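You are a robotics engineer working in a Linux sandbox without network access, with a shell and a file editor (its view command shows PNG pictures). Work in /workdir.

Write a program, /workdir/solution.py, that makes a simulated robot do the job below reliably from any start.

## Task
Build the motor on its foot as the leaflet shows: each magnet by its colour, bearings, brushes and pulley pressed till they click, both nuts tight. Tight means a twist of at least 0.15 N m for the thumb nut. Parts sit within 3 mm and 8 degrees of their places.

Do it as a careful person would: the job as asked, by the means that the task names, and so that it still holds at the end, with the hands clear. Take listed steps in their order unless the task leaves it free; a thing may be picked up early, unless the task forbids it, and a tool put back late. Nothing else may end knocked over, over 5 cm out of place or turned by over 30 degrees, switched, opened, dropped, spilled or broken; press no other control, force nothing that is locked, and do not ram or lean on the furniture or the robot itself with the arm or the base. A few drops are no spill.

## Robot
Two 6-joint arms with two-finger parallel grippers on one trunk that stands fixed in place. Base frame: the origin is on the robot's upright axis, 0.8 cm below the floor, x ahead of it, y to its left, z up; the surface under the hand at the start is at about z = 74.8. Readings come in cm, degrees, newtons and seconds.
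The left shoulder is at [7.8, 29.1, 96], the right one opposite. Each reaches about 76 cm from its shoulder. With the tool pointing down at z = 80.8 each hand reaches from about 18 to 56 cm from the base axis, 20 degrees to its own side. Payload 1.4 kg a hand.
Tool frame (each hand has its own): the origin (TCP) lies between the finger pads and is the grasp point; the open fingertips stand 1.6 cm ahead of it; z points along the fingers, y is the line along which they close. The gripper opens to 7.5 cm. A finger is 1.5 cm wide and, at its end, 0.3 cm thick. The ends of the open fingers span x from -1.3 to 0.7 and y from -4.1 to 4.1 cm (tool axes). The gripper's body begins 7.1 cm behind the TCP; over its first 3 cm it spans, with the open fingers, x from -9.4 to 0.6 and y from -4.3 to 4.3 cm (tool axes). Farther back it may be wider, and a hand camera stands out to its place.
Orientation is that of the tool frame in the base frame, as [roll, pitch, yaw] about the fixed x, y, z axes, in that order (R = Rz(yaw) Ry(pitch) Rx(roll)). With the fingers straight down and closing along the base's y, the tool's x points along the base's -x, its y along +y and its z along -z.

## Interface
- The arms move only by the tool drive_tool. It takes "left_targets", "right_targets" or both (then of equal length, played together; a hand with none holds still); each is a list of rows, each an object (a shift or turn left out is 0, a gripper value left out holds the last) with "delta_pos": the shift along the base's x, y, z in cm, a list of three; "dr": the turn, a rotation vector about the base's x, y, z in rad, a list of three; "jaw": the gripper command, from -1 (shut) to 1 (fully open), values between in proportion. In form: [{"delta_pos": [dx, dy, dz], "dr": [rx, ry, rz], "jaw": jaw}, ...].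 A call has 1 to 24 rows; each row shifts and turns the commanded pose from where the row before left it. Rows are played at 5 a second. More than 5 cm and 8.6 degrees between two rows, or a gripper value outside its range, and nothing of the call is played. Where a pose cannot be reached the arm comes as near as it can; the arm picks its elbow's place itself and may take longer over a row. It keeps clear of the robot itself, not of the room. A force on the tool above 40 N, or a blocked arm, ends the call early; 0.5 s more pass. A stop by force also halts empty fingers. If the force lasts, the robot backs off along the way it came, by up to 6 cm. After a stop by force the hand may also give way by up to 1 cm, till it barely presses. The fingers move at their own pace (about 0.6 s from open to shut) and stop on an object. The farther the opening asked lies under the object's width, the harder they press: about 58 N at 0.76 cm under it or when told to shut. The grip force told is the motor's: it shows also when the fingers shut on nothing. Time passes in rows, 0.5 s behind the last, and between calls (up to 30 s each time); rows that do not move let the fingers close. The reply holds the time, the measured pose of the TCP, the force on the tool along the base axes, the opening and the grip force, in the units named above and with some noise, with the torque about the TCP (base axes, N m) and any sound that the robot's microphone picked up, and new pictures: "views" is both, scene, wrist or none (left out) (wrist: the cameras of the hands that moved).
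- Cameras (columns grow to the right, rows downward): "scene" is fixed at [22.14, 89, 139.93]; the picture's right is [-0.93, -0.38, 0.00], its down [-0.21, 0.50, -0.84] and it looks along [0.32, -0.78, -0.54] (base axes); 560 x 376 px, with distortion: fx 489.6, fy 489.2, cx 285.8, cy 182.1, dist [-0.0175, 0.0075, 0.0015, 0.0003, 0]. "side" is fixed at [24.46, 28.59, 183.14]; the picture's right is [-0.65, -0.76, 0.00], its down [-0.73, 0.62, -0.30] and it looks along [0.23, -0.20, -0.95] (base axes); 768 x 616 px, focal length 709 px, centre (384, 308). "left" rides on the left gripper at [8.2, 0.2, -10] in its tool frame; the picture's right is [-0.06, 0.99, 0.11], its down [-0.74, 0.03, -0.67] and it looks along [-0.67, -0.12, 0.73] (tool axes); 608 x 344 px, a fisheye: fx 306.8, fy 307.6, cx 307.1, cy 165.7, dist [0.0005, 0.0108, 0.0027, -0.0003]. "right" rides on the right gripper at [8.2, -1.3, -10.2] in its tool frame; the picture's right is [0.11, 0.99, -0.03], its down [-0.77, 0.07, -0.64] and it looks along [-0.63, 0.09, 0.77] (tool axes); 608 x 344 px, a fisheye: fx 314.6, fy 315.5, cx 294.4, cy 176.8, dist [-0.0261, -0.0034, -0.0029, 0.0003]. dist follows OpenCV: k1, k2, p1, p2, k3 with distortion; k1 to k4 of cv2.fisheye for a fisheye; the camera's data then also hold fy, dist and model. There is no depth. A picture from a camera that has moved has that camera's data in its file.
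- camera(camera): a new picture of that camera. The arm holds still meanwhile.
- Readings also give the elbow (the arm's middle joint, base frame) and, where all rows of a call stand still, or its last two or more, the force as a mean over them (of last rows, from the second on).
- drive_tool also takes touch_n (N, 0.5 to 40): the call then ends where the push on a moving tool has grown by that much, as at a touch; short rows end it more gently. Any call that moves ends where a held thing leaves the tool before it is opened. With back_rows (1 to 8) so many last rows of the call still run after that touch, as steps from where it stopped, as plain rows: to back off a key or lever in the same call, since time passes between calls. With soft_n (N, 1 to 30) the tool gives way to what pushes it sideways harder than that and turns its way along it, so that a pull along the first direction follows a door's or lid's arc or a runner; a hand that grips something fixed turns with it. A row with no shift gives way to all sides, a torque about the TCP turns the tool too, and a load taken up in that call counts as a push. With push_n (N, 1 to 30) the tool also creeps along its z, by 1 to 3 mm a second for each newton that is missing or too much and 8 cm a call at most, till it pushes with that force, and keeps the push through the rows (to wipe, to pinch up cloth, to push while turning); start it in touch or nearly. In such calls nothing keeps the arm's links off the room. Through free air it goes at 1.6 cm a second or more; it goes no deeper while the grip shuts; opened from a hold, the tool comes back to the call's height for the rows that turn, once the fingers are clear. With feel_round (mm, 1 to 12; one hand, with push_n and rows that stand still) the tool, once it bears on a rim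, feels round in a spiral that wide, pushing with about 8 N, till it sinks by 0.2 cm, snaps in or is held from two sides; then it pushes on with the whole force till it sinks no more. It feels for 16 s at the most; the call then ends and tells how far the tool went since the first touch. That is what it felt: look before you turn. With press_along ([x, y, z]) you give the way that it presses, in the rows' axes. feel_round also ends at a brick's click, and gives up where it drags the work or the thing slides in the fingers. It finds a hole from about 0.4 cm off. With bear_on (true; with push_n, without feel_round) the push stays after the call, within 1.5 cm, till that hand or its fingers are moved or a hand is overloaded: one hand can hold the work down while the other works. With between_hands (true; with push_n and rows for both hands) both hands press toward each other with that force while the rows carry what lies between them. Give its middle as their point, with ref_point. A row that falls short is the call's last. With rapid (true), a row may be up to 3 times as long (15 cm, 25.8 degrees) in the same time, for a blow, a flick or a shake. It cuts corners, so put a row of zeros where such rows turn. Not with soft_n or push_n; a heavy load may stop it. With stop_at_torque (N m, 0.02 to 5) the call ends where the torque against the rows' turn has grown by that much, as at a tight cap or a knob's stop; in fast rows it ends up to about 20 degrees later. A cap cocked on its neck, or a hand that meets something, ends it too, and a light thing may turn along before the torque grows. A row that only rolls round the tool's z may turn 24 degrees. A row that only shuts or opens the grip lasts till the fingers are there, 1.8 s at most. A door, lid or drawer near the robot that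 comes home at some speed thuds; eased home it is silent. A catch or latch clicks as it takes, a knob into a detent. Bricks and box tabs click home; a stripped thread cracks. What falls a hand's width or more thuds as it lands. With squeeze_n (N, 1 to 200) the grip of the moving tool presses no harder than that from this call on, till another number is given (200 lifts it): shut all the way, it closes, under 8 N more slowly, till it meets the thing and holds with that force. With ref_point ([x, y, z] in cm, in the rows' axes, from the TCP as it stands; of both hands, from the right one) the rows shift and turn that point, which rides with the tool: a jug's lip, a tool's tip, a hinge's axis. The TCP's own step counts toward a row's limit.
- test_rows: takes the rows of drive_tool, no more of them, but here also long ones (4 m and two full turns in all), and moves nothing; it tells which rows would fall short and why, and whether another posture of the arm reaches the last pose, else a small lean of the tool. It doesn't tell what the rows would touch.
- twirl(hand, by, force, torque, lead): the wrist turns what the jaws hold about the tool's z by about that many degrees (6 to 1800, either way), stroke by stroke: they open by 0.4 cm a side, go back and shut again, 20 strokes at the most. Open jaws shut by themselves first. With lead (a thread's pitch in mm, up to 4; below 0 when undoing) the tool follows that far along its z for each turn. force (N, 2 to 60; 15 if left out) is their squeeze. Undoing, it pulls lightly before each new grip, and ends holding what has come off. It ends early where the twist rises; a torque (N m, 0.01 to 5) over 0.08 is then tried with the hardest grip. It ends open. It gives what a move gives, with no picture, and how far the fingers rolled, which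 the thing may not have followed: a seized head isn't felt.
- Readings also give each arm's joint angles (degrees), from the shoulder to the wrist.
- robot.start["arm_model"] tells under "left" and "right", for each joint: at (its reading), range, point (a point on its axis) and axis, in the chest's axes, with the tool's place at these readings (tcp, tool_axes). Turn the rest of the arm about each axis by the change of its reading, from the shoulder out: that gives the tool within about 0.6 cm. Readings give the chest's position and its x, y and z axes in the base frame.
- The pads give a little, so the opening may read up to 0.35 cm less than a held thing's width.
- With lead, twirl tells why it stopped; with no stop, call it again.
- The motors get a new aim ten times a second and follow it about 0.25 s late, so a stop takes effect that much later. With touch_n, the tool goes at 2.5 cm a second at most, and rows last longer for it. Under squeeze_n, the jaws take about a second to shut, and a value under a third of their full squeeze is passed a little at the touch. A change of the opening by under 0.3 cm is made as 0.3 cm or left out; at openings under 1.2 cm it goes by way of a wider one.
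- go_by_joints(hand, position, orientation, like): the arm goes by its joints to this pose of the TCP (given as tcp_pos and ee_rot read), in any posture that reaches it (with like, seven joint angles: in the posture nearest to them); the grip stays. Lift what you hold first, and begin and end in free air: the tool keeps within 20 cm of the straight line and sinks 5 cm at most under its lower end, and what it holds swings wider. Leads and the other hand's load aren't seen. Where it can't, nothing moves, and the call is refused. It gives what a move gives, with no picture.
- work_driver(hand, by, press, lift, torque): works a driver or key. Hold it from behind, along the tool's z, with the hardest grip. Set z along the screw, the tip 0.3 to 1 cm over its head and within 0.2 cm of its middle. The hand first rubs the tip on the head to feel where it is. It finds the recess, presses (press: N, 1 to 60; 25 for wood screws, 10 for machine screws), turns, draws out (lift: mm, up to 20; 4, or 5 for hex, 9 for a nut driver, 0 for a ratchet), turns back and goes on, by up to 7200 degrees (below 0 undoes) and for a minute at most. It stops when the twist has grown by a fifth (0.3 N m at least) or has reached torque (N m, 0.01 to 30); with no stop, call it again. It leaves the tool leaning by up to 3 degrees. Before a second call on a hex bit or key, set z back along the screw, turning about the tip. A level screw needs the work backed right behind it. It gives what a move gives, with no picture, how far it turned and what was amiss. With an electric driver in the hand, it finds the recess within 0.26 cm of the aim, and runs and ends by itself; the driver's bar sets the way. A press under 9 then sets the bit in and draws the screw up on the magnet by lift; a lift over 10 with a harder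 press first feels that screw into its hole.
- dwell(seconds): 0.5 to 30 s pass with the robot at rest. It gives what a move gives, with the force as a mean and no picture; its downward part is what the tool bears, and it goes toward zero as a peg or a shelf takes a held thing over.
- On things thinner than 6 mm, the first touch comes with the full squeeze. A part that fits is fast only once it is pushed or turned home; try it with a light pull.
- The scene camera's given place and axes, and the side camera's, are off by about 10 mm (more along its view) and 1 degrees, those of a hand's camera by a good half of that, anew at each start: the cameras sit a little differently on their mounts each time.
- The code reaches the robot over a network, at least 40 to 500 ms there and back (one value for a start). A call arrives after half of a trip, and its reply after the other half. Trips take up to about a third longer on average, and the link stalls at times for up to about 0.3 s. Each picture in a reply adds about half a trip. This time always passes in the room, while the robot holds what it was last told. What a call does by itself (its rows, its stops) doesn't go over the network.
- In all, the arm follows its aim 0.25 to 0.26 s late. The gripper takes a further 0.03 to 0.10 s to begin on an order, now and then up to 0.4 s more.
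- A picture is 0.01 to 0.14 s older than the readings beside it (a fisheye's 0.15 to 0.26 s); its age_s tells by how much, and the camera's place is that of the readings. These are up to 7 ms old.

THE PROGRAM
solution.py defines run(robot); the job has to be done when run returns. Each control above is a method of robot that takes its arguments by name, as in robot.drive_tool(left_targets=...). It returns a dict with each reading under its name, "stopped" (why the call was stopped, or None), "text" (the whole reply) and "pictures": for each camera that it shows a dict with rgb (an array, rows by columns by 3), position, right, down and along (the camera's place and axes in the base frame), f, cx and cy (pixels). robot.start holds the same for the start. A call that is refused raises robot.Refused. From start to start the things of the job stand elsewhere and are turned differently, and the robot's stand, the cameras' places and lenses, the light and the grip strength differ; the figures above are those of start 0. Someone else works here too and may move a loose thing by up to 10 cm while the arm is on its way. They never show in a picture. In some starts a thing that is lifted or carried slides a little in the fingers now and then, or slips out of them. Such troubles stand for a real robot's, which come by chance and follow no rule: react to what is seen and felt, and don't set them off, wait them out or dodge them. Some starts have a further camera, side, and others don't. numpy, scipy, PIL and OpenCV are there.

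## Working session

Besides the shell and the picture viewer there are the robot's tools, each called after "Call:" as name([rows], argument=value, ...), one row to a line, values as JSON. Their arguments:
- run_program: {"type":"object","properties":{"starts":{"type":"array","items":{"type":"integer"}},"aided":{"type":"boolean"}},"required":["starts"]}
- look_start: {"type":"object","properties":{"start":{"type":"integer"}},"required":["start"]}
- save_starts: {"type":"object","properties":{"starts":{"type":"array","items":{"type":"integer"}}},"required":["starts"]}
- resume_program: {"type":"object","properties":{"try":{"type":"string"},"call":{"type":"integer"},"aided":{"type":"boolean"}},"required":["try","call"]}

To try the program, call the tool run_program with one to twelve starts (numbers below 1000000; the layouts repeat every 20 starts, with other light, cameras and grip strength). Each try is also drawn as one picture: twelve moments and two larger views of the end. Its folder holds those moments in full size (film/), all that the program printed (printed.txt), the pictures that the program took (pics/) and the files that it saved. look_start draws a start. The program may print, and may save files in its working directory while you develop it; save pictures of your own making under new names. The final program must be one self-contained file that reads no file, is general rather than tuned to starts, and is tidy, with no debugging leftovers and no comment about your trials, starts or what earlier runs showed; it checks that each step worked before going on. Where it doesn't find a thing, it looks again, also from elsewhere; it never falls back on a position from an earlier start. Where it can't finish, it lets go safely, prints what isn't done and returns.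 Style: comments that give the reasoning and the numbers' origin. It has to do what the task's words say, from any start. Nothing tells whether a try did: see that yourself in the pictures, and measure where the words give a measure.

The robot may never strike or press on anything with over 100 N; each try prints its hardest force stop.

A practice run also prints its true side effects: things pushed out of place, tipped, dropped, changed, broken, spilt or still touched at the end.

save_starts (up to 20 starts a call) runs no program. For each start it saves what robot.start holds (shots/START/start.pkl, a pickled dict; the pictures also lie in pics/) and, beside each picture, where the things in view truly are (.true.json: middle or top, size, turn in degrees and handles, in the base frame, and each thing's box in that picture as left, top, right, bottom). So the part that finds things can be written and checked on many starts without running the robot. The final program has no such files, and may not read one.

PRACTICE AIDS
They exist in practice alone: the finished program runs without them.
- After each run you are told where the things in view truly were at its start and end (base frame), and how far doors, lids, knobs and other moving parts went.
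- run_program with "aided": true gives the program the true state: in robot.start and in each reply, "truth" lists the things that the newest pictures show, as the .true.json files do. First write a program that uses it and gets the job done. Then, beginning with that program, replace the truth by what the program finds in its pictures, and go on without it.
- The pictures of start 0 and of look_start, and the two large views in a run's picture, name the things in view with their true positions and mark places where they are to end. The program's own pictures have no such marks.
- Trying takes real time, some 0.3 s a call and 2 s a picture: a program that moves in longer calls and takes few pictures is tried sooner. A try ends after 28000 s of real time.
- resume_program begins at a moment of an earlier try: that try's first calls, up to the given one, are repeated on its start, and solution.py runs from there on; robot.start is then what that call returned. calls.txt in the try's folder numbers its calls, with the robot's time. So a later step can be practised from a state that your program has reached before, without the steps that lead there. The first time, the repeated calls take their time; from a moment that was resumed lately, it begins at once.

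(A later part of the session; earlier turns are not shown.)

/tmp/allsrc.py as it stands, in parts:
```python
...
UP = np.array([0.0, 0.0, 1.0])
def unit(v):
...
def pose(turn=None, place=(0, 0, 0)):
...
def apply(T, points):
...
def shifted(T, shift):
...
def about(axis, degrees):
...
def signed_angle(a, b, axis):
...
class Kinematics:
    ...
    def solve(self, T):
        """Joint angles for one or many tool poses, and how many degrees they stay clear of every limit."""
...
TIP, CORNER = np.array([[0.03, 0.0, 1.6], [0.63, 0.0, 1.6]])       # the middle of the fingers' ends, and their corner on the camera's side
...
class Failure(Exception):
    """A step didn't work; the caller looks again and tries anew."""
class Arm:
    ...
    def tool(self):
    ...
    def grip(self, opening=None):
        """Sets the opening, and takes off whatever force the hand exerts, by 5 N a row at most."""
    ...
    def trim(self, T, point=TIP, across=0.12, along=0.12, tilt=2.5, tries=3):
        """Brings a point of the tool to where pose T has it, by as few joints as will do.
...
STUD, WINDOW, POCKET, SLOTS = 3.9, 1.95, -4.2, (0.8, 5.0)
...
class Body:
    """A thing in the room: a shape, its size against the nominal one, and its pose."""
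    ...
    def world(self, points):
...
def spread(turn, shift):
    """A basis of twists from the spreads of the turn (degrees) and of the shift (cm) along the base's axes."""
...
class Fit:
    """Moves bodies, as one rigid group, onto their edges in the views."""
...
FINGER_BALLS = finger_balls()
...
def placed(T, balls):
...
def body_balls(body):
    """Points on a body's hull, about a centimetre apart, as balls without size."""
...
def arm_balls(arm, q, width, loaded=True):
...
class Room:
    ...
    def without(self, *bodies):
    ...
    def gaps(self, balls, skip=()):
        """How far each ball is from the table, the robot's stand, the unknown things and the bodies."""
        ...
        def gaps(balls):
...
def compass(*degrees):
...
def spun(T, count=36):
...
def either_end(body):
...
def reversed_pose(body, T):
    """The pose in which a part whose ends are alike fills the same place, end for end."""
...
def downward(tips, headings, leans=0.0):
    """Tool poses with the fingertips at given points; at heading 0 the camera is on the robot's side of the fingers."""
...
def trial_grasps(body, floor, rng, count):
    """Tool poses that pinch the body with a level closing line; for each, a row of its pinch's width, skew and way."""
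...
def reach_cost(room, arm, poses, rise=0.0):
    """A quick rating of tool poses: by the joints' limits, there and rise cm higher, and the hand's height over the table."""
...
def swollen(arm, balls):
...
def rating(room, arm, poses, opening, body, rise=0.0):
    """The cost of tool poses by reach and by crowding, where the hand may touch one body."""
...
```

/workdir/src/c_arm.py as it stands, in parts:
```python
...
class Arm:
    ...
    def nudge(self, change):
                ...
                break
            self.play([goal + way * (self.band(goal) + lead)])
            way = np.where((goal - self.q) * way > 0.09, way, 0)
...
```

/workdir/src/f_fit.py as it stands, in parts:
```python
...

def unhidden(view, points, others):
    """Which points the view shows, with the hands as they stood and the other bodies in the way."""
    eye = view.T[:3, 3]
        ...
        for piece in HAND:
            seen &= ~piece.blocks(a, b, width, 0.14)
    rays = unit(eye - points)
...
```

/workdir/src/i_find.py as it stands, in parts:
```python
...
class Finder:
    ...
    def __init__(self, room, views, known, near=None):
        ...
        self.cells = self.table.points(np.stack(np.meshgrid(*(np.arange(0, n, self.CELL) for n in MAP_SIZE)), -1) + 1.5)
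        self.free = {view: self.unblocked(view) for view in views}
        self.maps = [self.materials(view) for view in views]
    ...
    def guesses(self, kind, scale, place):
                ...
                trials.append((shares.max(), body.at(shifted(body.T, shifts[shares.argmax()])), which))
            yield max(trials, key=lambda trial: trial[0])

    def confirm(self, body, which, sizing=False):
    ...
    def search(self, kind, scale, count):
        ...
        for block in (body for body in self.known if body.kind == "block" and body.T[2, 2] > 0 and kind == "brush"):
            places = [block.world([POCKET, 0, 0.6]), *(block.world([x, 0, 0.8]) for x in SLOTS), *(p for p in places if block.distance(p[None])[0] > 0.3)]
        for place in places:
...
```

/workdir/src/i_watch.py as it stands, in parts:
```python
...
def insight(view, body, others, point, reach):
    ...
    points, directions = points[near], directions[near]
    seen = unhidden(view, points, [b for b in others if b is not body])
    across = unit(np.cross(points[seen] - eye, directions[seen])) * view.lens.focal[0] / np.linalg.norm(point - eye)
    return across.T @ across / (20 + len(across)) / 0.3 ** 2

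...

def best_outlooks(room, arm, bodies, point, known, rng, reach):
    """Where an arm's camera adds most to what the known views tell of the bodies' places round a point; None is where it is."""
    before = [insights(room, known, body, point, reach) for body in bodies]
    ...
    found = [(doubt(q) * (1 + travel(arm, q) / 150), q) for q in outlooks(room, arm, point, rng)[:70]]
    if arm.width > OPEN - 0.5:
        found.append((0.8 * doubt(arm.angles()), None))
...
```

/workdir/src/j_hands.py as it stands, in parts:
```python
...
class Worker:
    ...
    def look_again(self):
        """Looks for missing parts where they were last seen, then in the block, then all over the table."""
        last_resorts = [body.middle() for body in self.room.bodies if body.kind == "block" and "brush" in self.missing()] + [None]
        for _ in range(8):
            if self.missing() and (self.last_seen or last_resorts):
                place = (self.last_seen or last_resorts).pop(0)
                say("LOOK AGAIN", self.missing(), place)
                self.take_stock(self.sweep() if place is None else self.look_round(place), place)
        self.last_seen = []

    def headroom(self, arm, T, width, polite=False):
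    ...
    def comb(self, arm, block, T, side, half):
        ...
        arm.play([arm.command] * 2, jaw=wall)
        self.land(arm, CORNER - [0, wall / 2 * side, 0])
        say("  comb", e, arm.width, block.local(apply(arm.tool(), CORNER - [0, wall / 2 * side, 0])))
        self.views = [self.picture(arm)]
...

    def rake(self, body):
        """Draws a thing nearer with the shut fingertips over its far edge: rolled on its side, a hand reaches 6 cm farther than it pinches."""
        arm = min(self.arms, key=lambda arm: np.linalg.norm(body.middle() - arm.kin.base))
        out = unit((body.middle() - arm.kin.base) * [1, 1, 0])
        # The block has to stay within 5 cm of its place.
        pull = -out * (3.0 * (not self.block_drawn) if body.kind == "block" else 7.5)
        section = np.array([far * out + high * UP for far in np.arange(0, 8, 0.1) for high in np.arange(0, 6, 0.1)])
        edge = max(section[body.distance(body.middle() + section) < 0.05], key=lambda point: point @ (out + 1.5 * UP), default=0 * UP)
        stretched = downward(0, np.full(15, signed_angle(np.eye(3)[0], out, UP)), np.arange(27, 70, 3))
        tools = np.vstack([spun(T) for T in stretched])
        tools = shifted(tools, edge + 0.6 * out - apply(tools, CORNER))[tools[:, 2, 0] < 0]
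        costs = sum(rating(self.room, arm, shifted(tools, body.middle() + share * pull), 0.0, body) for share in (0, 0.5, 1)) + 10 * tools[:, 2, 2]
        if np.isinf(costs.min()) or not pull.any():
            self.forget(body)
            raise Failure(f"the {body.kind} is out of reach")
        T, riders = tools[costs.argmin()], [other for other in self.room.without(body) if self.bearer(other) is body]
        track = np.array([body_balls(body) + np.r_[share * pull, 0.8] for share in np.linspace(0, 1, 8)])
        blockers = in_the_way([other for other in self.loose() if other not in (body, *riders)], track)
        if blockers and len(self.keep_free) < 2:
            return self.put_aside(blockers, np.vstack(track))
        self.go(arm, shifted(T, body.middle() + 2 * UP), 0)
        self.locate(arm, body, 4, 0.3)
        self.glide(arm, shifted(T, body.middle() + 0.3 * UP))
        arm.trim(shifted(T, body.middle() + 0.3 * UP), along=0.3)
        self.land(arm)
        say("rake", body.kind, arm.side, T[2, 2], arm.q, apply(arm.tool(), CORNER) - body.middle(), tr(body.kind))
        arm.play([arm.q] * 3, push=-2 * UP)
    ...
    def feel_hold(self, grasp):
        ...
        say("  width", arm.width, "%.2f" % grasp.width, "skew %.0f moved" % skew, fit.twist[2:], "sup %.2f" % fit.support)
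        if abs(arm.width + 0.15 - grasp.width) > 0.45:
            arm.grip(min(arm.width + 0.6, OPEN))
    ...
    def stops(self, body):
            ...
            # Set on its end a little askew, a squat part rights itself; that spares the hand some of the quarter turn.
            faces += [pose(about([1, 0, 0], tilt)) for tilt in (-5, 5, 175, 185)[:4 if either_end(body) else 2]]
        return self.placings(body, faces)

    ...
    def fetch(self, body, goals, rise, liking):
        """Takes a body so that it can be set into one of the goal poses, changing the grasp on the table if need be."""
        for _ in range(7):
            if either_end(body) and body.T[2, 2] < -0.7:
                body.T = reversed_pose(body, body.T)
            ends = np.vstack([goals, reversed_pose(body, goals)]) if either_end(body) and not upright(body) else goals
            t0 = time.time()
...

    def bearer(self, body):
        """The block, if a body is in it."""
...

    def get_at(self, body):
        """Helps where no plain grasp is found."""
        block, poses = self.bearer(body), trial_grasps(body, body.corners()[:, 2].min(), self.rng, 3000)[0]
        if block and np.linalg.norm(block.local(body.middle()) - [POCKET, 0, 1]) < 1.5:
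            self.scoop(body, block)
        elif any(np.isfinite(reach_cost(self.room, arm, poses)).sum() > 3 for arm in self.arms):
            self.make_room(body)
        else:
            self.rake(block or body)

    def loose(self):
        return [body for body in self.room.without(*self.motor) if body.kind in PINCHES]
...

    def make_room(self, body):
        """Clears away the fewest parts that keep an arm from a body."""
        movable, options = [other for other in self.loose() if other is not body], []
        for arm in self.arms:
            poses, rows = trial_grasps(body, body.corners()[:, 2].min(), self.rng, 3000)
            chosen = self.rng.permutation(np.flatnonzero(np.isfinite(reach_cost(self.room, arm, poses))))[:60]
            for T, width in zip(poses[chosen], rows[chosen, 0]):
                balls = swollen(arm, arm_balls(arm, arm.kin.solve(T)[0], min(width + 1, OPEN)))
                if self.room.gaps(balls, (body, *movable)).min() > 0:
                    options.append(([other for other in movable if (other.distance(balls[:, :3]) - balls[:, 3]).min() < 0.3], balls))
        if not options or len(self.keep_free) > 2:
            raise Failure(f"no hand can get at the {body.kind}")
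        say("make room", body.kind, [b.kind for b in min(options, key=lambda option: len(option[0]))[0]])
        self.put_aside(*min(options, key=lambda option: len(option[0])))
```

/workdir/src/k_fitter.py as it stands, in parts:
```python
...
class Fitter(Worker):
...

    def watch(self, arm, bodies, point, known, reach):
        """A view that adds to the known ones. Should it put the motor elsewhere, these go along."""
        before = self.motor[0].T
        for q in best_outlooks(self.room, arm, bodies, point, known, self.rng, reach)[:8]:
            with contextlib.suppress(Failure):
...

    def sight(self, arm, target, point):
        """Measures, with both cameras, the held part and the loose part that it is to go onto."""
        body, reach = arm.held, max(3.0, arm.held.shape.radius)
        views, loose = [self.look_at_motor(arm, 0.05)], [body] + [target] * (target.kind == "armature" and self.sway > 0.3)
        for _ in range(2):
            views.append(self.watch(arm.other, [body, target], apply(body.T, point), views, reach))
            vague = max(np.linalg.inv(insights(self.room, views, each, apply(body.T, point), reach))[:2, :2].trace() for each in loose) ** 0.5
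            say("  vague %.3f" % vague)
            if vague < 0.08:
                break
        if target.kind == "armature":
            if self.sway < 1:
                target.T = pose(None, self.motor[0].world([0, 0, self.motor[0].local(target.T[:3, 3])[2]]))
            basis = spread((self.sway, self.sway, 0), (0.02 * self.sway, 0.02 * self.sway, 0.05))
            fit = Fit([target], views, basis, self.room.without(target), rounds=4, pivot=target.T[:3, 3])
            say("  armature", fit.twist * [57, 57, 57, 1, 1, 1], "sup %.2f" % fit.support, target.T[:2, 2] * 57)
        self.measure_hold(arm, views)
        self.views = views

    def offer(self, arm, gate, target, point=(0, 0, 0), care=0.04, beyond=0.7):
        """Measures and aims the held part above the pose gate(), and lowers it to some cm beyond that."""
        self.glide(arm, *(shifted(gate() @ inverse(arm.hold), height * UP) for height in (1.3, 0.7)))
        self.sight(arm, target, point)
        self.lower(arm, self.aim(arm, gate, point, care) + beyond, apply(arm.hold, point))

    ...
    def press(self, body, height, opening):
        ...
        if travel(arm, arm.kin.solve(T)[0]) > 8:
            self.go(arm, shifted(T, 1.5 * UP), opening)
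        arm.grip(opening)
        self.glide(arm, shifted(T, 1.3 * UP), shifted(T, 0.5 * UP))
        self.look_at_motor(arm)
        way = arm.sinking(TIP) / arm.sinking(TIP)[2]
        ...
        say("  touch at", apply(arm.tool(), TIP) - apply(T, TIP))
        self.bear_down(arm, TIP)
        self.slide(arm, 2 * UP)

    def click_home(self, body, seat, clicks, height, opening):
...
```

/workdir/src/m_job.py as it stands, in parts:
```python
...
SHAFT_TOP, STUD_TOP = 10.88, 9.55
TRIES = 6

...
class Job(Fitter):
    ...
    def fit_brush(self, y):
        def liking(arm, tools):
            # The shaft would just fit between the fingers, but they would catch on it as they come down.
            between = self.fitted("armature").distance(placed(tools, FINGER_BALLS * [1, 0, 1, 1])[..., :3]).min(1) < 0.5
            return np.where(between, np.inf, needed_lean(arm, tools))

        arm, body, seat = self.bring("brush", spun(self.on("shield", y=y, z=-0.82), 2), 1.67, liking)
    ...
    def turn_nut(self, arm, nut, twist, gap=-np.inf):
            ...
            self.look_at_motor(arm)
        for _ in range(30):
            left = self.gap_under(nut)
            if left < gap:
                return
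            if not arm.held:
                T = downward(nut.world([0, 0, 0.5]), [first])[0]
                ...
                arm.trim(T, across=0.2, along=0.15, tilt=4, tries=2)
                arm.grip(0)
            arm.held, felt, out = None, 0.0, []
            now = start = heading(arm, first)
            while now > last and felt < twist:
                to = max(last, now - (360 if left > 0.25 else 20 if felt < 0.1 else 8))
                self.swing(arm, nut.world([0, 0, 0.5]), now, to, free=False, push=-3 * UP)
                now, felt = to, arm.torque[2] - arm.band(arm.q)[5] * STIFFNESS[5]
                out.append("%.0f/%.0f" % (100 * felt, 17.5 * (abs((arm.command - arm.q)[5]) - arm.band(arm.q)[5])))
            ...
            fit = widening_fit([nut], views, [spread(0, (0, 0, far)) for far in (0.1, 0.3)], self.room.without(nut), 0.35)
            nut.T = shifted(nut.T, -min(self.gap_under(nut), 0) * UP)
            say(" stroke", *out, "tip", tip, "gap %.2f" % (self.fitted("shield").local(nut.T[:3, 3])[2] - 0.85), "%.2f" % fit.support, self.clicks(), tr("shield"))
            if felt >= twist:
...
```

```bash
cd /workdir && export OMP_NUM_THREADS=1 && cat > t_.py <<'E'
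from off import *
joints(31,35,'right',1260,1268)
joints(31,33,'left',874,880)
joints(31,33,'left',938,945)
ims=[]
for s in (35,33):
  for f in sorted(glob.glob(rd(31,s)+'/snap_*comb.pkl'))[2:6]:
    V,B,H=restore(f);bl=[b for b in B if b.kind=='block'][0]
    ims.append(zoom(V[0],[bl],half=3.2,n=300,P=bl.world([POCKET,0,1.5]),draw=False))
cv2.imwrite('/tmp/a.png',np.vstack([np.hstack(ims[i:i+4]) for i in range(0,len(ims),4)]))
E
python3 t_.py | grep -v camera | head -40
```

```text
[ 16.1  59.9  59.7  38.   64.1 -14.8]
1261 7 c   0.0   0.0   0.0   0.0   0.0   0.0  q   0.0   0.0   0.0   0.0   0.0   0.0 F   1  -1   2
1263 6 c  -0.4   0.7   1.2  -1.9   0.8  -2.2  q   0.0   0.7   1.0  -1.8   0.1  -0.4 F   1  -0   3
1264 2 c  -0.4   0.7   1.2  -1.9   0.8  -2.2  q  -0.1   0.7   1.2  -2.1   0.1  -0.6 F   3  -0   4
1265 3 c  -0.5   1.3   0.4  -1.5   0.9  -1.3  q  -0.1   0.8   1.2  -2.1   0.1  -0.5 F  -4  -1   4
1267 1 c  -0.5   1.3   0.4  -1.5   0.9  -1.3  q  -0.2   0.6   1.2  -2.1   0.1  -0.5 F   0   0   1
1268 1 c  -0.5   1.3   0.4  -1.5   0.9  -1.3  q  -0.1   0.6   1.1  -2.1   0.1  -0.5 F   2   1   1
[ 22.8  63.1  65.5   0.5  85.3 -26.7]
874 1 c   0.0   0.0   0.0   0.0   0.0   0.0  q   0.0   0.0   0.0   0.0   0.0   0.0 F  -1   1   0
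875 1 c  -0.0  -0.0   0.0  -0.1   0.1   0.0  q   0.0   0.0   0.0   0.0   0.0   0.0 F  -2   1   0
876 1 c  -0.0  -0.0   0.0  -0.3   0.3   0.0  q   0.0   0.0   0.0   0.0   0.3   0.0 F  -1   0   0
877 1 c   0.0  -0.0   0.0  -0.4  -0.4  -0.0  q   0.0   0.0   0.0  -0.5   0.3   0.0 F   1  -1   1
878 2 c   0.0  -0.0   0.0  -0.4  -0.4  -0.0  q   0.0   0.0   0.0  -0.8   0.2   0.0 F   0   0   0
879 3 c  -0.1   2.2   0.2   0.6  -0.4   0.1  q   0.0   0.0   0.0  -0.8   0.3   0.0 F  -1   1   4
[ 22.7  62.9  66.1  -0.4  85.4 -26.2]
938 1 c   0.0   0.0   0.0   0.0   0.0   0.0  q   0.0   0.0   0.0   0.0   0.0   0.0 F   4  -2  -1
939 1 c   0.0  -0.0   0.0   0.1  -0.0   0.0  q   0.0   0.0  -0.1   0.2   0.0   0.1 F   2  -1  -0
940 2 c   0.0  -0.0   0.0   0.1  -0.0   0.0  q   0.0   0.0  -0.1   0.5   0.0   0.0 F  -1  -0  -1
941 3 c  -0.0   2.3   0.2  -1.0   0.0   0.0  q   0.0   0.4   0.0   0.4   0.0   0.0 F  -4   2   3
942 3 c   0.0   2.7   0.3  -1.2   0.0   0.0  q   0.1   0.7   0.0   0.4   0.0   0.0 F  -2   1   3
943 3 c   0.1   3.1   0.4  -1.2   0.0   0.0  q   0.1   1.0   0.0   0.3  -0.1   0.0 F  -8   3   5
944 3 c   0.1   3.5   0.5  -1.4  -0.1   0.0  q   0.1   1.2   0.0  -0.2  -0.1   0.1 F  -7   3   6
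```

View /tmp/a.png

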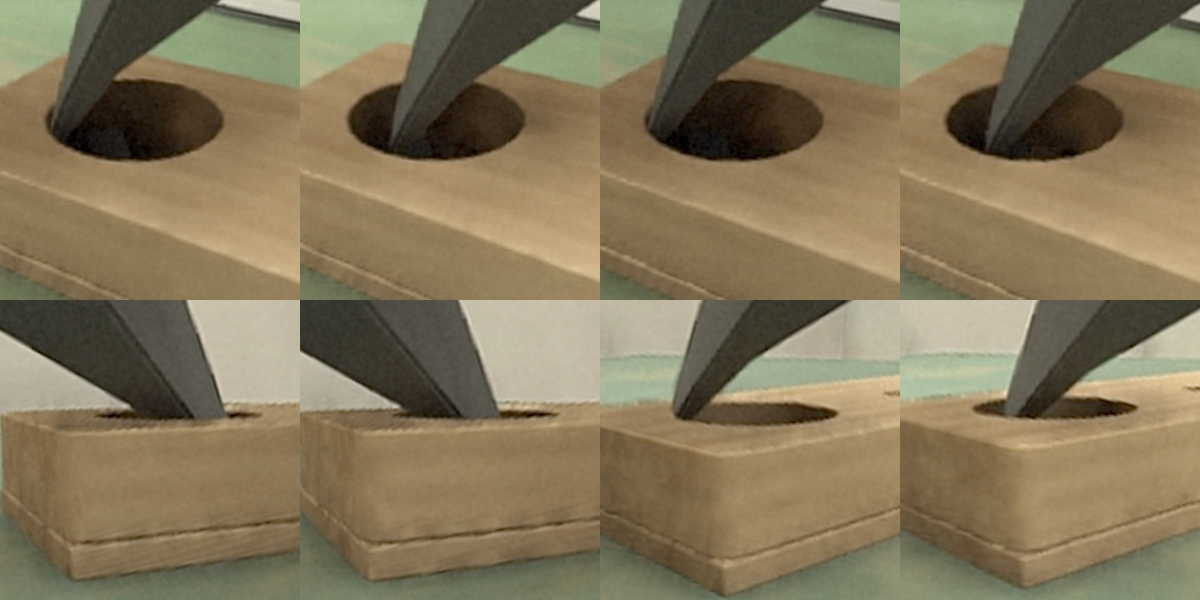

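```bash
cd /workdir && cp -r src /tmp/src_031 && cat > t_.py <<'E'
from ed import *
sub('src/f_fit.py','''def unhidden(view, points, others):
    """Which points the view shows, with the hands as they stood and the other bodies in the way."""''','''def unhidden(view, points, others, margin=0.14):
    """Which points the view shows, with the other bodies in the way and the hands as they stood, wider by a margin."""''',
 'piece.blocks(a, b, width, 0.14)','piece.blocks(a, b, width, margin)')
sub('src/i_watch.py','''    seen = unhidden(view, points, [b for b in others if b is not body])
''','''    seen = unhidden(view, points, [b for b in others if b is not body], 0.25)
''','''    return across.T @ across / (20 + len(across)) / 0.3 ** 2''','''    # An edge is placed to 0.3 pixels at best; but a dozen points or fewer are easily laid on some other thing's edges.
    return across.T @ across / (20 + len(across)) / 0.3 ** 2 / (1 + (12 / max(len(across), 1)) ** 3)''')
sub('src/i_find.py','''            yield max(trials, key=lambda trial: trial[0])
''','''            _, body, _ = max(trials, key=lambda trial: trial[0])
            # The patch may have been one end of the part, so the best guess can move on.
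            shares = self.overlap(body, which, 0.7 * shifts)
            yield shares.max(), body.at(shifted(body.T, 0.7 * shifts[shares.argmax()])), which
''','''        self.free = {view''','''        # What is dropped may come to lie on the foot's plate or on the block.
        for body in (body for body in known if body.kind in ("foot", "block")):
            top = body.shape.prisms[1].corners()[:, 2].max()
            self.cells[(np.abs(body.local(self.cells)[..., :2]) < body.shape.box[1, :2]).all(-1), 2] += top * body.scale
        self.free = {view''',
 '''places = [block.world([POCKET, 0, 0.6]), *(block.world([x, 0, 0.8]) for x in SLOTS), *(p for p in places if block.distance(p[None])[0] > 0.3)]''',
 '''hollows = block.world([[POCKET, 0, 0.6], *([x, 0, 0.8] for x in SLOTS)])
            places = [*hollows, *(place for place in places if np.linalg.norm((hollows - place)[:, :2], axis=1).min() > 1.5)]''')
sub('src/c_arm.py','self.play([goal + way * (self.band(goal) + lead)])','self.play(self.steps([goal + way * (self.band(goal) + lead)], 4.0))')
sub('src/j_hands.py',
'''        last_resorts = [body.middle() for body in self.room.bodies if body.kind == "block" and "brush" in self.missing()] + [None]
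        for _ in range(8):
            if self.missing() and (self.last_seen or last_resorts):
                place = (self.last_seen or last_resorts).pop(0)
                say("LOOK AGAIN", self.missing(), place)
                self.take_stock(self.sweep() if place is None else self.look_round(place), place)
        self.last_seen = []
''','''        def look_where_lost():
            for _ in range(4):
                if self.missing() and self.last_seen:
                    place = self.last_seen.pop(0)
                    say("LOOK AGAIN", self.missing(), place)
                    self.take_stock(self.look_round(place), place)
            self.last_seen = []

        look_where_lost()
        for block in [body for body in self.room.bodies if body.kind == "block" and "brush" in self.missing()]:
            with contextlib.suppress(Failure):
                self.find_anew(block)
            self.last_seen.append(block.world([POCKET, 0, 0.6]))
        look_where_lost()
        if self.missing():
            say("LOOK AGAIN", self.missing(), None)
            self.take_stock(self.sweep())
        look_where_lost()
''',
'''        self.land(arm, CORNER - [0, wall / 2 * side, 0])
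''','''        self.slide(arm, -1.2 * UP, 0.4, free=False)
        self.land(arm, CORNER - [0, wall / 2 * side, 0])
''',
'''        if abs(arm.width + 0.15 - grasp.width) > 0.45:''','''        if abs(arm.width + 0.15 - grasp.width) > 0.45 or fit.support < 0.23 and fit.count > 15:''',
'''            faces += [pose(about([1, 0, 0], tilt)) for tilt in (-5, 5, 175, 185)[:4 if either_end(body) else 2]]
''','''            faces += [pose(about([1, 0, 0], tilt)) for tilt in (-5, 5, 175, 185)[:4 if either_end(body) else 2]]
''',
'''        for _ in range(7):
            if either_end(body) and body.T[2, 2] < -0.7:
                body.T = reversed_pose(body, body.T)
''','''        for _ in range(8):
            if either_end(body) and body.T[2, 2] < -0.7:
                body.T = reversed_pose(body, body.T)
            if body.T[2, 2] < -0.7 and goals[:, 2, 2].min() > 0.7:
                self.turn_over(body)
                continue
''',
'''    def bearer(self, body):''','''    def turn_over(self, body):
        """Sets a part that lies upside down on its edge, leaning so that it falls the right way up or stays on its side."""
        sides = self.placings(body, [pose(about([1, 0, 0], tilt)) for tilt in (-82, -74, 74, 82)])
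        with contextlib.suppress(Tumbled):
            self.set_down(self.fetch(body, sides, 0.0, any_lean), sides, -10 * sides[:, 2, 2])
        self.find_anew(body)

    def bearer(self, body):''',
)
between('src/j_hands.py','    def get_at(self, body):','    def loose(self):','''    def get_at(self, body):
        """Helps where no plain grasp is found."""
        block = self.bearer(body)
        if block and np.linalg.norm(block.local(body.middle()) - [POCKET, 0, 1]) < 1.5:
            self.scoop(body, block)
        elif not self.make_room(body):
            self.rake(block or body)

''')
between('src/j_hands.py','    def make_room(self, body):',None,'''    def make_room(self, body):
        """Clears away the few parts that most keep an arm from a body. Tells whether there were any."""
        movable, options = [other for other in self.loose() if other is not body], {}
        for arm in self.arms:
            poses, rows = trial_grasps(body, body.corners()[:, 2].min(), self.rng, 3000)
            chosen = self.rng.permutation(np.flatnonzero(np.isfinite(reach_cost(self.room, arm, poses))))[:60]
            for T, width in zip(poses[chosen], rows[chosen, 0]):
                balls = np.vstack(swollen(arm, arm_balls(arm, arm.kin.solve([T, shifted(T, 3 * UP)])[0], min(width + 1, OPEN))))
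                blockers = tuple(other for other in movable if (other.distance(balls[:, :3]) - balls[:, 3]).min() < 0.3)
                if blockers and self.room.gaps(balls, (body, *movable)).min() > 0:
                    options.setdefault(blockers, []).append(balls)
        if not options or len(self.keep_free) > 2:
            return False
        blockers = max(options, key=lambda blockers: len(options[blockers]) / 4 ** len(blockers))
        say("make room", body.kind, [b.kind for b in blockers])
        self.put_aside(blockers, options[blockers][0])
        return True
''')
E
python3 t_.py; grep -n "class Failure" -A4 src/*.py; sed -n '/^class Body/,/^class Convex/p' src/d_shapes.py | head -40; sed -n '/^class Prism/,/def distance/p' src/d_shapes.py | head -30
```

```text
src/c_arm.py:18:class Failure(Exception):
src/c_arm.py-19-    """A step didn't work; the caller looks again and tries anew."""
src/c_arm.py-20-
src/c_arm.py-21-
src/c_arm.py-22-class Arm:
class Body:
    """A thing in the room: a shape, its size against the nominal one, and its pose."""

    def __init__(self, kind, T, scale):
        self.kind, self.shape, self.T, self.scale = kind, SHAPES[kind], T, scale
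        self.tried = False             # a magnet that has been tried on the foot is known end from end

    def at(self, T):
        return Body(self.kind, T, self.scale)

    def local(self, points):
        return (points - self.T[:3, 3]) @ self.T[:3, :3] / self.scale

    def world(self, points):
        return apply(self.T, np.asarray(points) * self.scale)

    def middle(self):
        return self.world(self.shape.middle)

    def corners(self):
        return self.world(self.shape.corners)

    def distance(self, points, exact_within=3.0):
        p = self.local(points)
        d = np.linalg.norm(np.maximum(np.maximum(self.shape.box[0] - p, p - self.shape.box[1]), 0), axis=-1)
        near = d < exact_within
        if near.any():
            d[near] = self.shape.distance(p[near])
        return d * self.scale

    def entries(self, origins, rays, shrink=0.0):
        origins, rays = self.local(origins), rays @ self.T[:3, :3]
        out = np.full((len(self.shape.prisms), len(rays)), np.inf)
        near = np.linalg.norm(np.cross(self.shape.middle - origins, rays), axis=-1) < self.shape.radius
        if near.any():
            origins = np.broadcast_to(origins, rays.shape)[near]
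            out[:, near] = [p.entry(origins, rays[near], shrink) for p in self.shape.prisms]
        return out * self.scale

    def edges(self, eye):
class Prism:
    """An outline with holes, drawn out along z from low to high."""
    CELL, RIM = 0.04, 2.0

    def __init__(self, colour, low, high, outline, *holes):
        self.colour, self.low, self.high = colour, low, high
        self.loops = [outline] + [hole[::-1] for hole in holes]
        self.box = np.array([[*outline.min(0), low], [*outline.max(0), high]])
        self.field = None

    def corners(self):
        return np.vstack([np.c_[self.loops[0], np.full(len(self.loops[0]), z)] for z in (self.low, self.high)])

    def flat_distance(self, xy):
        origin = self.box[0, :2] - self.RIM
        if self.field is None:
            size = ((self.box[1, :2] + self.RIM - origin) / self.CELL).astype(int) + 2
            cells = (np.stack(np.meshgrid(*map(np.arange, size)), -1) * self.CELL + origin).astype(np.float32)
            nearest, inside = np.full(cells.shape[:2], np.inf), np.zeros(cells.shape[:2], bool)
            for loop in self.loops:
                for a, b in zip(loop, np.roll(loop, -1, 0)):
                    x, y, d = cells[..., 0] - a[0], cells[..., 1] - a[1], b - a
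                    t = np.clip((x * d[0] + y * d[1]) / (d @ d), 0, 1)
                    nearest = np.minimum(nearest, (x - t * d[0]) ** 2 + (y - t * d[1]) ** 2)
                    inside ^= ((cells[..., 1] < a[1]) != (cells[..., 1] < b[1])) & ((x * d[1] < y * d[0]) == (d[1] > 0))
            self.field = (np.sqrt(nearest) * np.where(inside, -1, 1)).astype(np.float32)
        within = np.clip(xy, origin, self.box[1, :2] + self.RIM)
        d, beyond = sample(self.field, (within - origin) / self.CELL), np.linalg.norm(xy - within, axis=-1)
        return np.where(beyond > 0, np.hypot(d, beyond), d)
```

```bash
cd /workdir && cat > t_.py <<'E'
from ed import *
between('src/j_hands.py','    def turn_over(self, body):','    def bearer(self, body):','''    def turn_over(self, body):
        """Sets a part that lies upside down on its edge, leaning so that it falls the right way up or stays on its side."""
        sides = self.placings(body, [pose(about(axis, tilt)) for axis in compass(0, 90, 180, 270) for tilt in (74, 82)])
        self.set_down(self.fetch(body, sides, 0.0, any_lean), sides, -10 * sides[:, 2, 2])

''')
sub('src/i_find.py','''            top = body.shape.prisms[1].corners()[:, 2].max()
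            self.cells[(np.abs(body.local(self.cells)[..., :2]) < body.shape.box[1, :2]).all(-1), 2] += top * body.scale
''','''            self.cells[body.covers(self.cells), 2] += body.shape.prisms[1].high * body.scale
''')
sub('src/d_shapes.py','''    def distance(self, points, exact_within=3.0):''','''    def covers(self, points):
        """Which points lie within the body's length and width."""
        return (np.abs(self.local(points)[..., :2]) < self.shape.box[1, :2]).all(-1)

    def distance(self, points, exact_within=3.0):''')
between('src/j_hands.py','    def bearer(self, body):','    def get_at(self, body):','''    def bearer(self, body):
        """The block, if a body is in it."""
        return next((block for block in self.room.without(body) if block.kind == "block" and block.covers(body.middle())), None)

''')
between('src/j_hands.py','    def rake(self, body):','        blockers = in_the_way([other','''    def rake(self, body):
        """Draws a thing nearer with the shut fingertips over its far edge: rolled on its side, a hand reaches 6 cm farther than it pinches."""
        arm = min(self.arms, key=lambda arm: np.linalg.norm(body.middle() - arm.kin.base))
        out = unit((body.middle() - arm.kin.base) * [1, 1, 0])
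        riders = [other for other in self.room.without(body) if self.bearer(other) is body]
        section = np.array([far * out + high * UP for far in np.arange(0, 8, 0.1) for high in np.arange(0, 6, 0.1)])
        edge = max(section[body.distance(body.middle() + section) < 0.05], key=lambda point: point @ (out + 1.5 * UP), default=0 * UP)
        stretched = downward(0, np.full(15, signed_angle(np.eye(3)[0], out, UP)), np.arange(27, 70, 3))
        tools = np.vstack([spun(T) for T in stretched])
        tools = shifted(tools, edge + 0.6 * out - apply(tools, CORNER))[tools[:, 2, 0] < 0]
        # The block has to stay within 5 cm of its place; and within 50 cm of a shoulder, reach isn't what is lacking.
        lengths = [3.0] * (not self.block_drawn) if body.kind == "block" else [7.5, 5.0, 3.0]
        for length, turn in itertools.product(lengths if (body.middle() - arm.kin.base) @ out > 50 else [], (0, 25, -25)):
            pull = about(UP, turn) @ out * -length
            costs = sum(rating(self.room, arm, shifted(tools, body.middle() + share * pull), 0.0, body) for share in (0, 0.5, 1))
            track = np.array([body_balls(body) + np.r_[share * pull, 0.8] for share in np.linspace(0, 1, 8)])
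            if np.isfinite(costs.min()) and not in_the_way(self.room.without(body, *self.loose()), track + [0, 0, 0, 1.2]):
                break
        else:
            self.forget(body)
            raise Failure(f"no hand can get at the {body.kind}")
        T = tools[(costs + 10 * tools[:, 2, 2]).argmin()]
''')
sub('src/j_hands.py','say("rake", body.kind,','say("rake", pull, body.kind,')
between('src/k_fitter.py','    def sight(self, arm, target, point):','    def offer(self','''    def sight(self, arm, target, point):
        """Measures, with both cameras, the held part and the loose part that it is to go onto."""
        body, reach, hold = arm.held, max(3.0, arm.held.shape.radius), arm.hold
        views, loose = [self.look_at_motor(arm, 0.05)], [body] + [target] * (target.kind == "armature" and self.sway > 0.3)
        for outlook in range(3):
            arm.hold, body.T = hold, arm.tool() @ hold
            views.append(self.watch(arm.other, [body, target], apply(body.T, point), views, reach, stay=not outlook))
            vague = max(np.linalg.inv(insights(self.room, views, each, apply(body.T, point), reach))[:2, :2].trace() for each in loose) ** 0.5
            fit = self.measure_hold(arm, views)
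            say("  vague %.3f" % vague)
            # A part mostly stays within a millimetre of where it was taken, so more than that needs a second witness.
            if vague < 0.08 and fit.support > 0.33 and (outlook or np.linalg.norm(fit.twist[3:]) < 0.22):
                break
        self.views = views
        if fit.support < 0.27:
            raise Failure(f"the {body.kind} isn't held as it was taken")
        if target.kind == "armature":
            if self.sway < 1:
                target.T = pose(None, self.motor[0].world([0, 0, self.motor[0].local(target.T[:3, 3])[2]]))
            basis = spread((self.sway, self.sway, 0), (0.02 * self.sway, 0.02 * self.sway, 0.05))
            fit = Fit([target], views, basis, self.room.without(target), rounds=4, pivot=target.T[:3, 3])
            say("  armature", fit.twist * [57, 57, 57, 1, 1, 1], "sup %.2f" % fit.support, target.T[:2, 2] * 57)

''')
sub('src/k_fitter.py','''    def watch(self, arm, bodies, point, known, reach):''','''    def watch(self, arm, bodies, point, known, reach, stay=True):''',
'self.rng, reach)[:8]:','self.rng, reach, stay)[:8]:',
'''            self.go(arm, shifted(T, 1.5 * UP), opening)
        arm.grip(opening)
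        self.glide(arm, shifted(T, 1.3 * UP), shifted(T, 0.5 * UP))
''','''            # Till the camera has set the hand right, the fingers stand well clear of the shaft between them.
            self.go(arm, shifted(T, 1.5 * UP), 2.5 * opening)
            self.look_at_motor(arm)
            arm.trim(shifted(T, 1.5 * UP), across=0.15, along=0.4)
        arm.grip(opening)
        self.glide(arm, shifted(T, 1.3 * UP), shifted(T, 0.5 * UP))
''',
'''        self.bear_down(arm, TIP)
        self.slide(arm, 2 * UP)
''','''        if np.linalg.norm(apply(arm.tool() - T, TIP)) < 1.2:
            self.bear_down(arm, TIP)
        self.slide(arm, 2 * UP)
''')
sub('src/i_watch.py','def best_outlooks(room, arm, bodies, point, known, rng, reach):','def best_outlooks(room, arm, bodies, point, known, rng, reach, stay):',
"places round a point; None is where it is.","places round a point; None is to stay.",
'if arm.width > OPEN - 0.5:','if stay and arm.width > OPEN - 0.5:')
sub('src/m_job.py','TRIES = 6','TRIES = 8',
'''            between = self.fitted("armature").distance(placed(tools, FINGER_BALLS * [1, 0, 1, 1])[..., :3]).min(1) < 0.5
            return np.where(between, np.inf, needed_lean(arm, tools))
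''','''            clear = self.fitted("armature").distance(placed(tools, FINGER_BALLS * [1, 0, 1, 1])[..., :3]).min(1)
            return np.where(clear < 0.2, np.inf, needed_lean(arm, tools) + np.interp(clear, [0.2, 0.9], [15, 0]))
''',
'''        for _ in range(30):
            left = self.gap_under(nut)
            if left < gap:
                return
''','''        seen = False
        for _ in range(30):
            left = self.gap_under(nut)
            if left < gap and seen:
                return
''',
'''                arm.grip(0)
            arm.held, felt''','''                arm.grip(0)
                if arm.width < 1.2:
                    self.motor.remove(nut)
                    self.turners.pop(nut)
                    self.forget(nut)
                    raise Failure("the nut has come off its stud")
            arm.held, felt''',
'''            nut.T = shifted(nut.T, -min(self.gap_under(nut), 0) * UP)
''','''            nut.T, seen = shifted(nut.T, -min(self.gap_under(nut), 0) * UP), fit.support > 0.2
''')
E
python3 t_.py; export OMP_NUM_THREADS=1; sh mk.sh exp/aid.py exp/full.py exp/cfg.py; cat mock.py | head -90; cat exp/mockx.py | head -70
```

```text
"""dry run of solution.py: kinematic robot, vision stubbed. usage: mock.py START [RUN CALL]"""
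import sys,os,pickle,glob
S=int(sys.argv[1]);os.makedirs(f'/tmp/mock_start{S}',exist_ok=True);sys.path.insert(0,'/workdir')
from tr import truth as _truth
exec(compile(open('/workdir/solution.py').read(),'/workdir/solution.py','exec'));os.chdir(f'/tmp/mock_start{S}')
if os.path.exists('say.txt'):os.remove('say.txt')
def band(q): return (FRICTION*Arm.loads(0,q)).sum(0)
class Mock:
    class Refused(Exception):pass
    def __init__(s):
        s.start=pickle.load(open(f'/workdir/shots/{S%20}/start.pkl','rb'));s.start['truth']=_truth(S%20)
        s.k={x:Kinematics(s.start,x) for x in('left','right')};s.q={x:np.array(s.start[x+'_joint angles'])[[0,1,3,4,5,6]] for x in s.k}
        s.c={x:s.k[x].forward(s.q[x]) for x in s.k};s.w={x:7.5 for x in s.k};s.t=0
    def reply(s,text=''):
        o=dict(stopped=None,text=text,clock=s.t,pictures={})
        for x,k in s.k.items():
            T=k.forward(s.q[x]);o.update({x+'_tcp_pos':T[:3,3],x+'_ee_rot':Rotation.from_matrix(T[:3,:3]).as_euler('xyz',True),x+'_joint angles':np.insert(s.q[x],2,0),x+'_grip_width':s.w[x],x+'_grip_force':0,x+'_contact_force':[0,0,0],x+'_wrist_torque':[0,0,0]})
        return o
    def drive_tool(s,**k):
        text=''
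        for x in s.k:
            rows=k.get(x+'_targets',[]);assert len(rows)<=24
            for r in rows:
                assert np.linalg.norm(r['delta_pos'])<=5 and np.linalg.norm(r['dr'])<=.15,r
                s.c[x]=moved(s.c[x],np.r_[r['dr'],r['delta_pos']]);c,m=s.k[x].solve(s.c[x]);s.t+=.2
                if m<0:text='out of reach'
                s.q[x]=np.clip(s.q[x],c-band(c),c+band(c))
                if 'jaw' in r: s.w[x]=max((r['jaw']+1)*3.75,EXPECT.pop(x,0) if r['jaw']<-.99 else 0)
        s.t+=.7;return s.reply(text)
    def camera(s,camera): return dict(stopped=None,text='',pictures={camera:s.start['pictures'][camera]})
    def __getattr__(s,n): return lambda **k:s.reply()
EXPECT={};M=Mock()
_vi=View.__init__
def vi(s,arm,p): _vi(s,arm,p);s.q=arm.q;s.T=s.predicted()
View.__init__=vi
def reg(s,v,hidden=None): v.information=np.linalg.inv(v.doubt());v.patches=50
Table.register=reg
def align(profiles,pivot,basis,offset,search,zoom=0): return np.zeros(basis.shape[1]),np.eye(basis.shape[1])*.01,.5,1.
def cal(s,arms,views): s.z=[t for t in M.start['truth'] if t['name']=='motor foot'][0]['foot_top_z'][0];s.weight+=1
Table.calibrate=cal
def find_mount(a,v):pass
_pick=Worker.pinch
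def pk(s,g,*a,**k): EXPECT[g.arm.side]=g.width-.05;return _pick(s,g,*a,**k)
Worker.pinch=pk
_rs=restore
def restore(p):
    o=_rs(p);w=o[0] if isinstance(o,tuple) else o
    for a in w.arms: M.q[a.side]=a.q.copy();M.c[a.side]=M.k[a.side].forward(a.command);M.w[a.side]=a.width
    return o
def checkpoint(*a):pass
def snap(*a):pass
if os.path.exists('/workdir/exp/mockx.py'):exec(open('/workdir/exp/mockx.py').read())
pickle.dump=lambda *a:0
run(M);L=open('say.txt').read().split('\n');print('\n'.join(l[:170] for l in L[-int(os.environ.get('N',8)):]))
_route=Room.route
def route(s,arm,goal,width):
    o=_route(s,arm,goal,width)
    if o is None:
        for q in (arm.angles(),goal):
            B=arm_balls(arm,q,width);g=s.gaps(B,(arm.held,));print('NOROUTE',arm.side,q.round(),arm.kin.solve(arm.kin.forward(q))[1].round(),g.min().round(2),g.argmin(),B[g.argmin()],s.arm_gaps(arm,B).min().round(1))
    return o
Room.route=route
Arm.strain=lambda s,q,f:np.zeros(6)
_play=Arm.play
def play(s,c,jaw=None,push=None,**k):
    o=_play(s,c,jaw,push,**k)
    if push is not None and push[2]<-10: s.reply['heard']='snap'
    return o
Arm.play=play

_ol=outlooks
def outlooks(room,arm,point,rng,*a,**k):
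    o=_ol(room,arm,point,rng,*a,**k)
    if len(o)<3: print('OUTLOOKS',len(o),arm.side,point,arm.other.angles().round(),arm.other.tool()[:3,0].round(2))
    return o

_ti=Transfer.__init__
def ti(s,*a):
    try:_ti(s,*a)
    except Failure:
        F=np.isfinite(s.costs);print('TRANSFER fail',s.body.kind,s.body.T[:3,3],'start ok',F[0].sum(),'tested',s.tested[0].sum(),'goal ok',F[s.final].sum(),'stops',F[1:][~s.final[1:]].sum(),len(s.poses),'onward',s.onward[0],np.isfinite(s.onward).sum());raise
Transfer.__init__=ti

def land(s,arm,point=TIP): s.lower(arm,.5)
Worker.land=land

def take_stock(w,views,*a):
    if not w.motor:
        if S%20 in [*range(15),18]:
            o=_rs(f'/workdir/runs/{13 if S%20 in(0,7,12,18) else 21:03d}_start{S%20}/ck_survey.pkl')[0];w.table.weight=o.table.weight;w.table.z=o.table.z
            w.room.bodies=[Body(*b) for b in pickle.load(open(f'/tmp/found{S%20}.pkl','rb'))];w.scale=w.room.bodies[0].scale;w.room.map_unknown()
        else: populate(w,views,M.start['truth'])
        w.motor=[part(w,'foot')];w.rng=np.random.default_rng(S)
Worker.take_stock=take_stock
Worker.look_again=lambda w:0
Worker.forget=lambda w,b:0
Finder.__init__=lambda *a:None
Finder.collect=lambda *a:[]
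_sc=Worker.scoop
def sc(w,*a): EXPECT.update(left=1.1,right=1.1);_sc(w,*a);EXPECT.clear()
Worker.scoop=sc
_sw=Job.swing
def sw(w,arm,p,*a,**k):
    _sw(w,arm,p,*a,**k)
    if k: arm.torque=np.array([0,0,.15+max(0,9.15-w.motor[0].local(p)[2])*8])
Job.swing=sw
def play(s,c,jaw=None,push=None,**k):
    o=_play(s,c,jaw,push,**k)
    if push is not None and push[2]<(-4 if s.held and s.held.tried else -12): s.clicks+=1
    return o
Arm.play=play
Worker.find_anew=lambda w,b,*r:w.look_round(b.middle())
_cb=Worker.comb
def cb(w,arm,block,T,side,half):
    EXPECT.clear();_cb(w,arm,block,T,side,half)
    for b in w.loose():
        if w.bearer(b) and not upright(b): b.T=shifted(b.T,-.45*side*(block.T@T)[:3,1]*[1,1,0])
    EXPECT.update(left=1.1,right=1.1)
Worker.comb=cb
```

```bash
cd /workdir && export OMP_NUM_THREADS=1 && cat > t_.py <<'E'
from off import *
w=ck(31,34,'00')
V=views_at(w,31,34,1,43)
w.room.bodies=[w.motor[0]]
w.take_stock(V)
w=ck(31,27,'13')
nut=w.motor.pop();w.room.bodies.remove(nut);w.turners.pop(nut)
for a,b in ((2091,2102),(3124,3135)):
    V=views_at(w,31,27,a,b)
    if 'nut' not in w.missing(): w.room.bodies.pop()
    w.take_stock(V,np.r_[nut.T[:2,3],w.table.z])
    n=w.room.bodies[-1];print(n.kind,n.T[2,2],w.motor[0].local(n.middle()))
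cv2.imwrite('/tmp/a.png',np.hstack([zoom(v,[n,*w.motor],half=5,n=300) for v in V][:4]))
pickle.dump(n.T,open('/tmp/nutT.pkl','wb'))
E
python3 t_.py | head -30 | cut -c1-400 &
cat > /tmp/t2.py <<'E'
import sys;sys.path.insert(0,'/workdir')
from off import *
import off
off.say=lambda *a:0
for s in SURVEYED:
    w,V,T=surveyed(s,False)
    w.motor=[];w.room.bodies=[];w.last_seen=[];w.scale=None
    t=time.time();w.take_stock(V)
    old=[Body(*b) for b in pickle.load(open(f'/tmp/found{s}.pkl','rb'))]
    d=[(b.kind,min([np.linalg.norm(b.middle()-o.middle())+abs(b.T[2,2]-o.T[2,2])+(b.kind in('block','foot'))*(1-b.T[:3,0]@o.T[:3,0]) for o in old if o.kind==b.kind],default=99)) for b in w.room.bodies]
    print(s,w.missing(),[(k,round(float(x),1)) for k,x in d if x>.4],'%.2f'%min(b.merit for b in w.room.bodies),'%.0fs'%(time.time()-t),flush=True)
E
timeout 550 python3 /tmp/t2.py | head -30; wait
```

```text
found block[ 51.4 -13.6]1/0.76
found blue [58.7 24.2]0/0.73 nut[43.2 30.3]1/0.70 pulle[ 40.8 -21.2]1/0.68 red m[49.7 19.8]0/0.66 shiel[33.2 11.9]1/0.65 beari[37.7 -2.8]1/0.65 nut[39.5 -7.5]1/0.64 space[63.7 -8.5]1/0.64 brush[52.  -9.9]0/0.60 can[63. 40.]1/0.57 armat[29.3 -2.6]1/0.56 brush[ 60.9 -12.2]0/0.55 beari[ 51.2 -25.3]1/0.53 fan[60.2 15.2]1/0.58
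found
found nut[29.5  8.8]-1/0.41
nut -1.0 [-4.99  3.66  1.83]
found
found nut[29.6  8.8]-1/0.44
nut -1.0 [-4.9   3.7   1.83]Traceback (most recent call last):
  File "/tmp/t2.py", line 8, in <module>
    t=time.time();w.take_stock(V)
                  ~~~~~~~~~~~~^^^
  File "/tmp/allsrc.py", line 1893, in take_stock
    self.room.map_unknown()
    ~~~~~~~~~~~~~~~~~~~~~^^
  File "/tmp/allsrc.py", line 1186, in map_unknown
    self.accounted |= body.distance(cells + 0.5 * UP) < 1.5
    ^^^^^^^^^^^^^^
AttributeError: 'Room' object has no attribute 'accounted'
```

View /tmp/a.png

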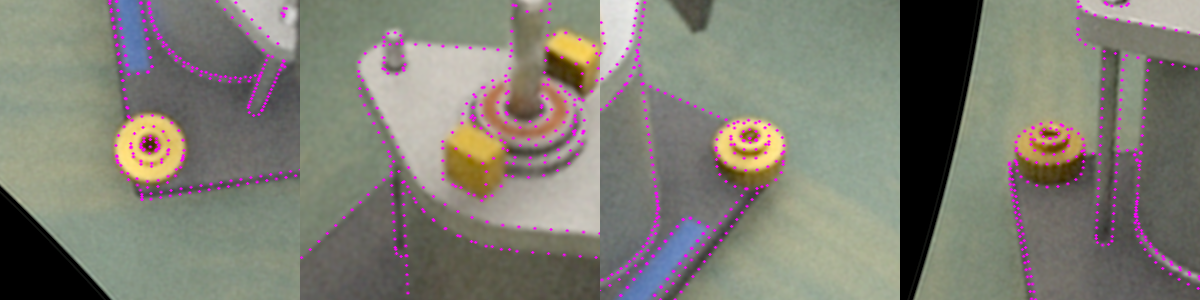

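```bash
cd /workdir && export OMP_NUM_THREADS=1 && sed -i 's/w.motor=\[\];w.room.bodies=\[\]/w.room=Room(w.table);w.motor=[]/' /tmp/t2.py && (timeout 560 python3 /tmp/t2.py 2>&1| head -30) &
cd /workdir; export OMP_NUM_THREADS=1; echo 'RES={37:(31,10),27:(31,12)};LAST=13;TRIES=2' > exp/cfg.py; cat >> exp/mockx.py <<'E'
if S==27:
    _r2=restore
    def restore(p):
        w=_r2(p);[b for b in w.loose() if b.kind=='nut'][0].T=pickle.load(open('/tmp/nutT.pkl','rb'));return w
_tn=Job.turn_nut
def tn(w,arm,*a):
    g=Arm.grip
    def grip(s,o=None):
        if o==0: EXPECT[s.side]=2.1
        g(s,o)
    Arm.grip=grip
    try: _tn(w,arm,*a)
    finally: Arm.grip=g
Job.turn_nut=tn
E
sh mk.sh exp/aid.py exp/full.py exp/cfg.py; for s in 37 27; do N=2000 timeout 250 python3 mock.py $s 2>&1 | grep -E 'rake|fetch|FAIL|CRASH|Error|TRANSFER|=====|room|pick|GAVE' | sed 's/ <.*//' | cut -c1-150 | head -20; done; wait
```

```text
TRANSFER fail brush [68.92 -8.86 73.45] start ok 0 tested 1706 goal ok 308 stops 13728 75 onward inf 74
#927 t0 ===== 11 the second brush
#932 t10 rake [-2.86 -0.91 -0.  ] brush right -0.7431448254773944 [ 22.44  76.46  47.73  16.05  93.72 -73.98] [0.91 0.25 0.15]
#935 t19   raked [-2.02 -0.61  0.15]
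#947 t46 fetch brush hops 2 cost 12.2 0.3s
#951 t54 pick brush right lean 44 open 4.8 [0. 0. 0. 0.] sup 0.50
#967 t77 fetch brush hops 1 cost 7.2 0.5s
#970 t84 pick brush right lean -28 open 3.0 [0. 0. 0. 0.] sup 0.50
#1007 t143 ===== 12 the first nut
#1007 t143 fetch nut hops 1 cost 6.5 0.3s
#1010 t152 pick nut right lean 1 open 3.9 [0. 0. 0. 0.] sup 0.50
#1087 t281 ===== 13 the second nut
#1087 t281 fetch nut hops 2 cost 6.8 0.3s
#1093 t297 pick nut right lean 39 open 3.9 [0. 0. 0. 0.] sup 0.50
#1110 t322 fetch nut hops 1 cost 3.9 0.3s
#1114 t334 pick nut left lean 1 open 3.9 [0. 0. 0. 0.] sup 0.50
TRANSFER fail nut [29.58  8.81 77.17] start ok 600 tested 300 goal ok 11556 stops 12868 649 onward inf 576
TRANSFER fail nut [29.58  8.81 77.17] start ok 600 tested 300 goal ok 11051 stops 12764 649 onward inf 576
GAVE UP the second nut
#1492 t0 ===== 13 the second nut
#1492 t0 FAILURE no hand can get at the nut ['start_nut', 'bring', 'fetch', 'turn_over', 'fetch', 'get_at', 'rake']
#1506 t29 FAILURE no hand can get at the nut ['start_nut', 'bring', 'fetch', 'turn_over', 'fetch', 'get_at', 'rake']
0 [] [] 0.50 28s
1 [] [] 0.49 26s
2 [] [] 0.55 24s
3 [] [] 0.57 21s
4 [] [] 0.60 25s
5 [] [] 0.46 49s
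6 [] [] 0.42 31s
7 [] [] 0.58 20s
8 [] [] 0.53 28s
9 [] [] 0.54 31s
10 [] [] 0.56 27s
11 [] [] 0.49 35s
12 [] [] 0.51 26s
13 [] [] 0.54 25s
14 [] [] 0.55 22s
18 [] [] 0.51 43s
```

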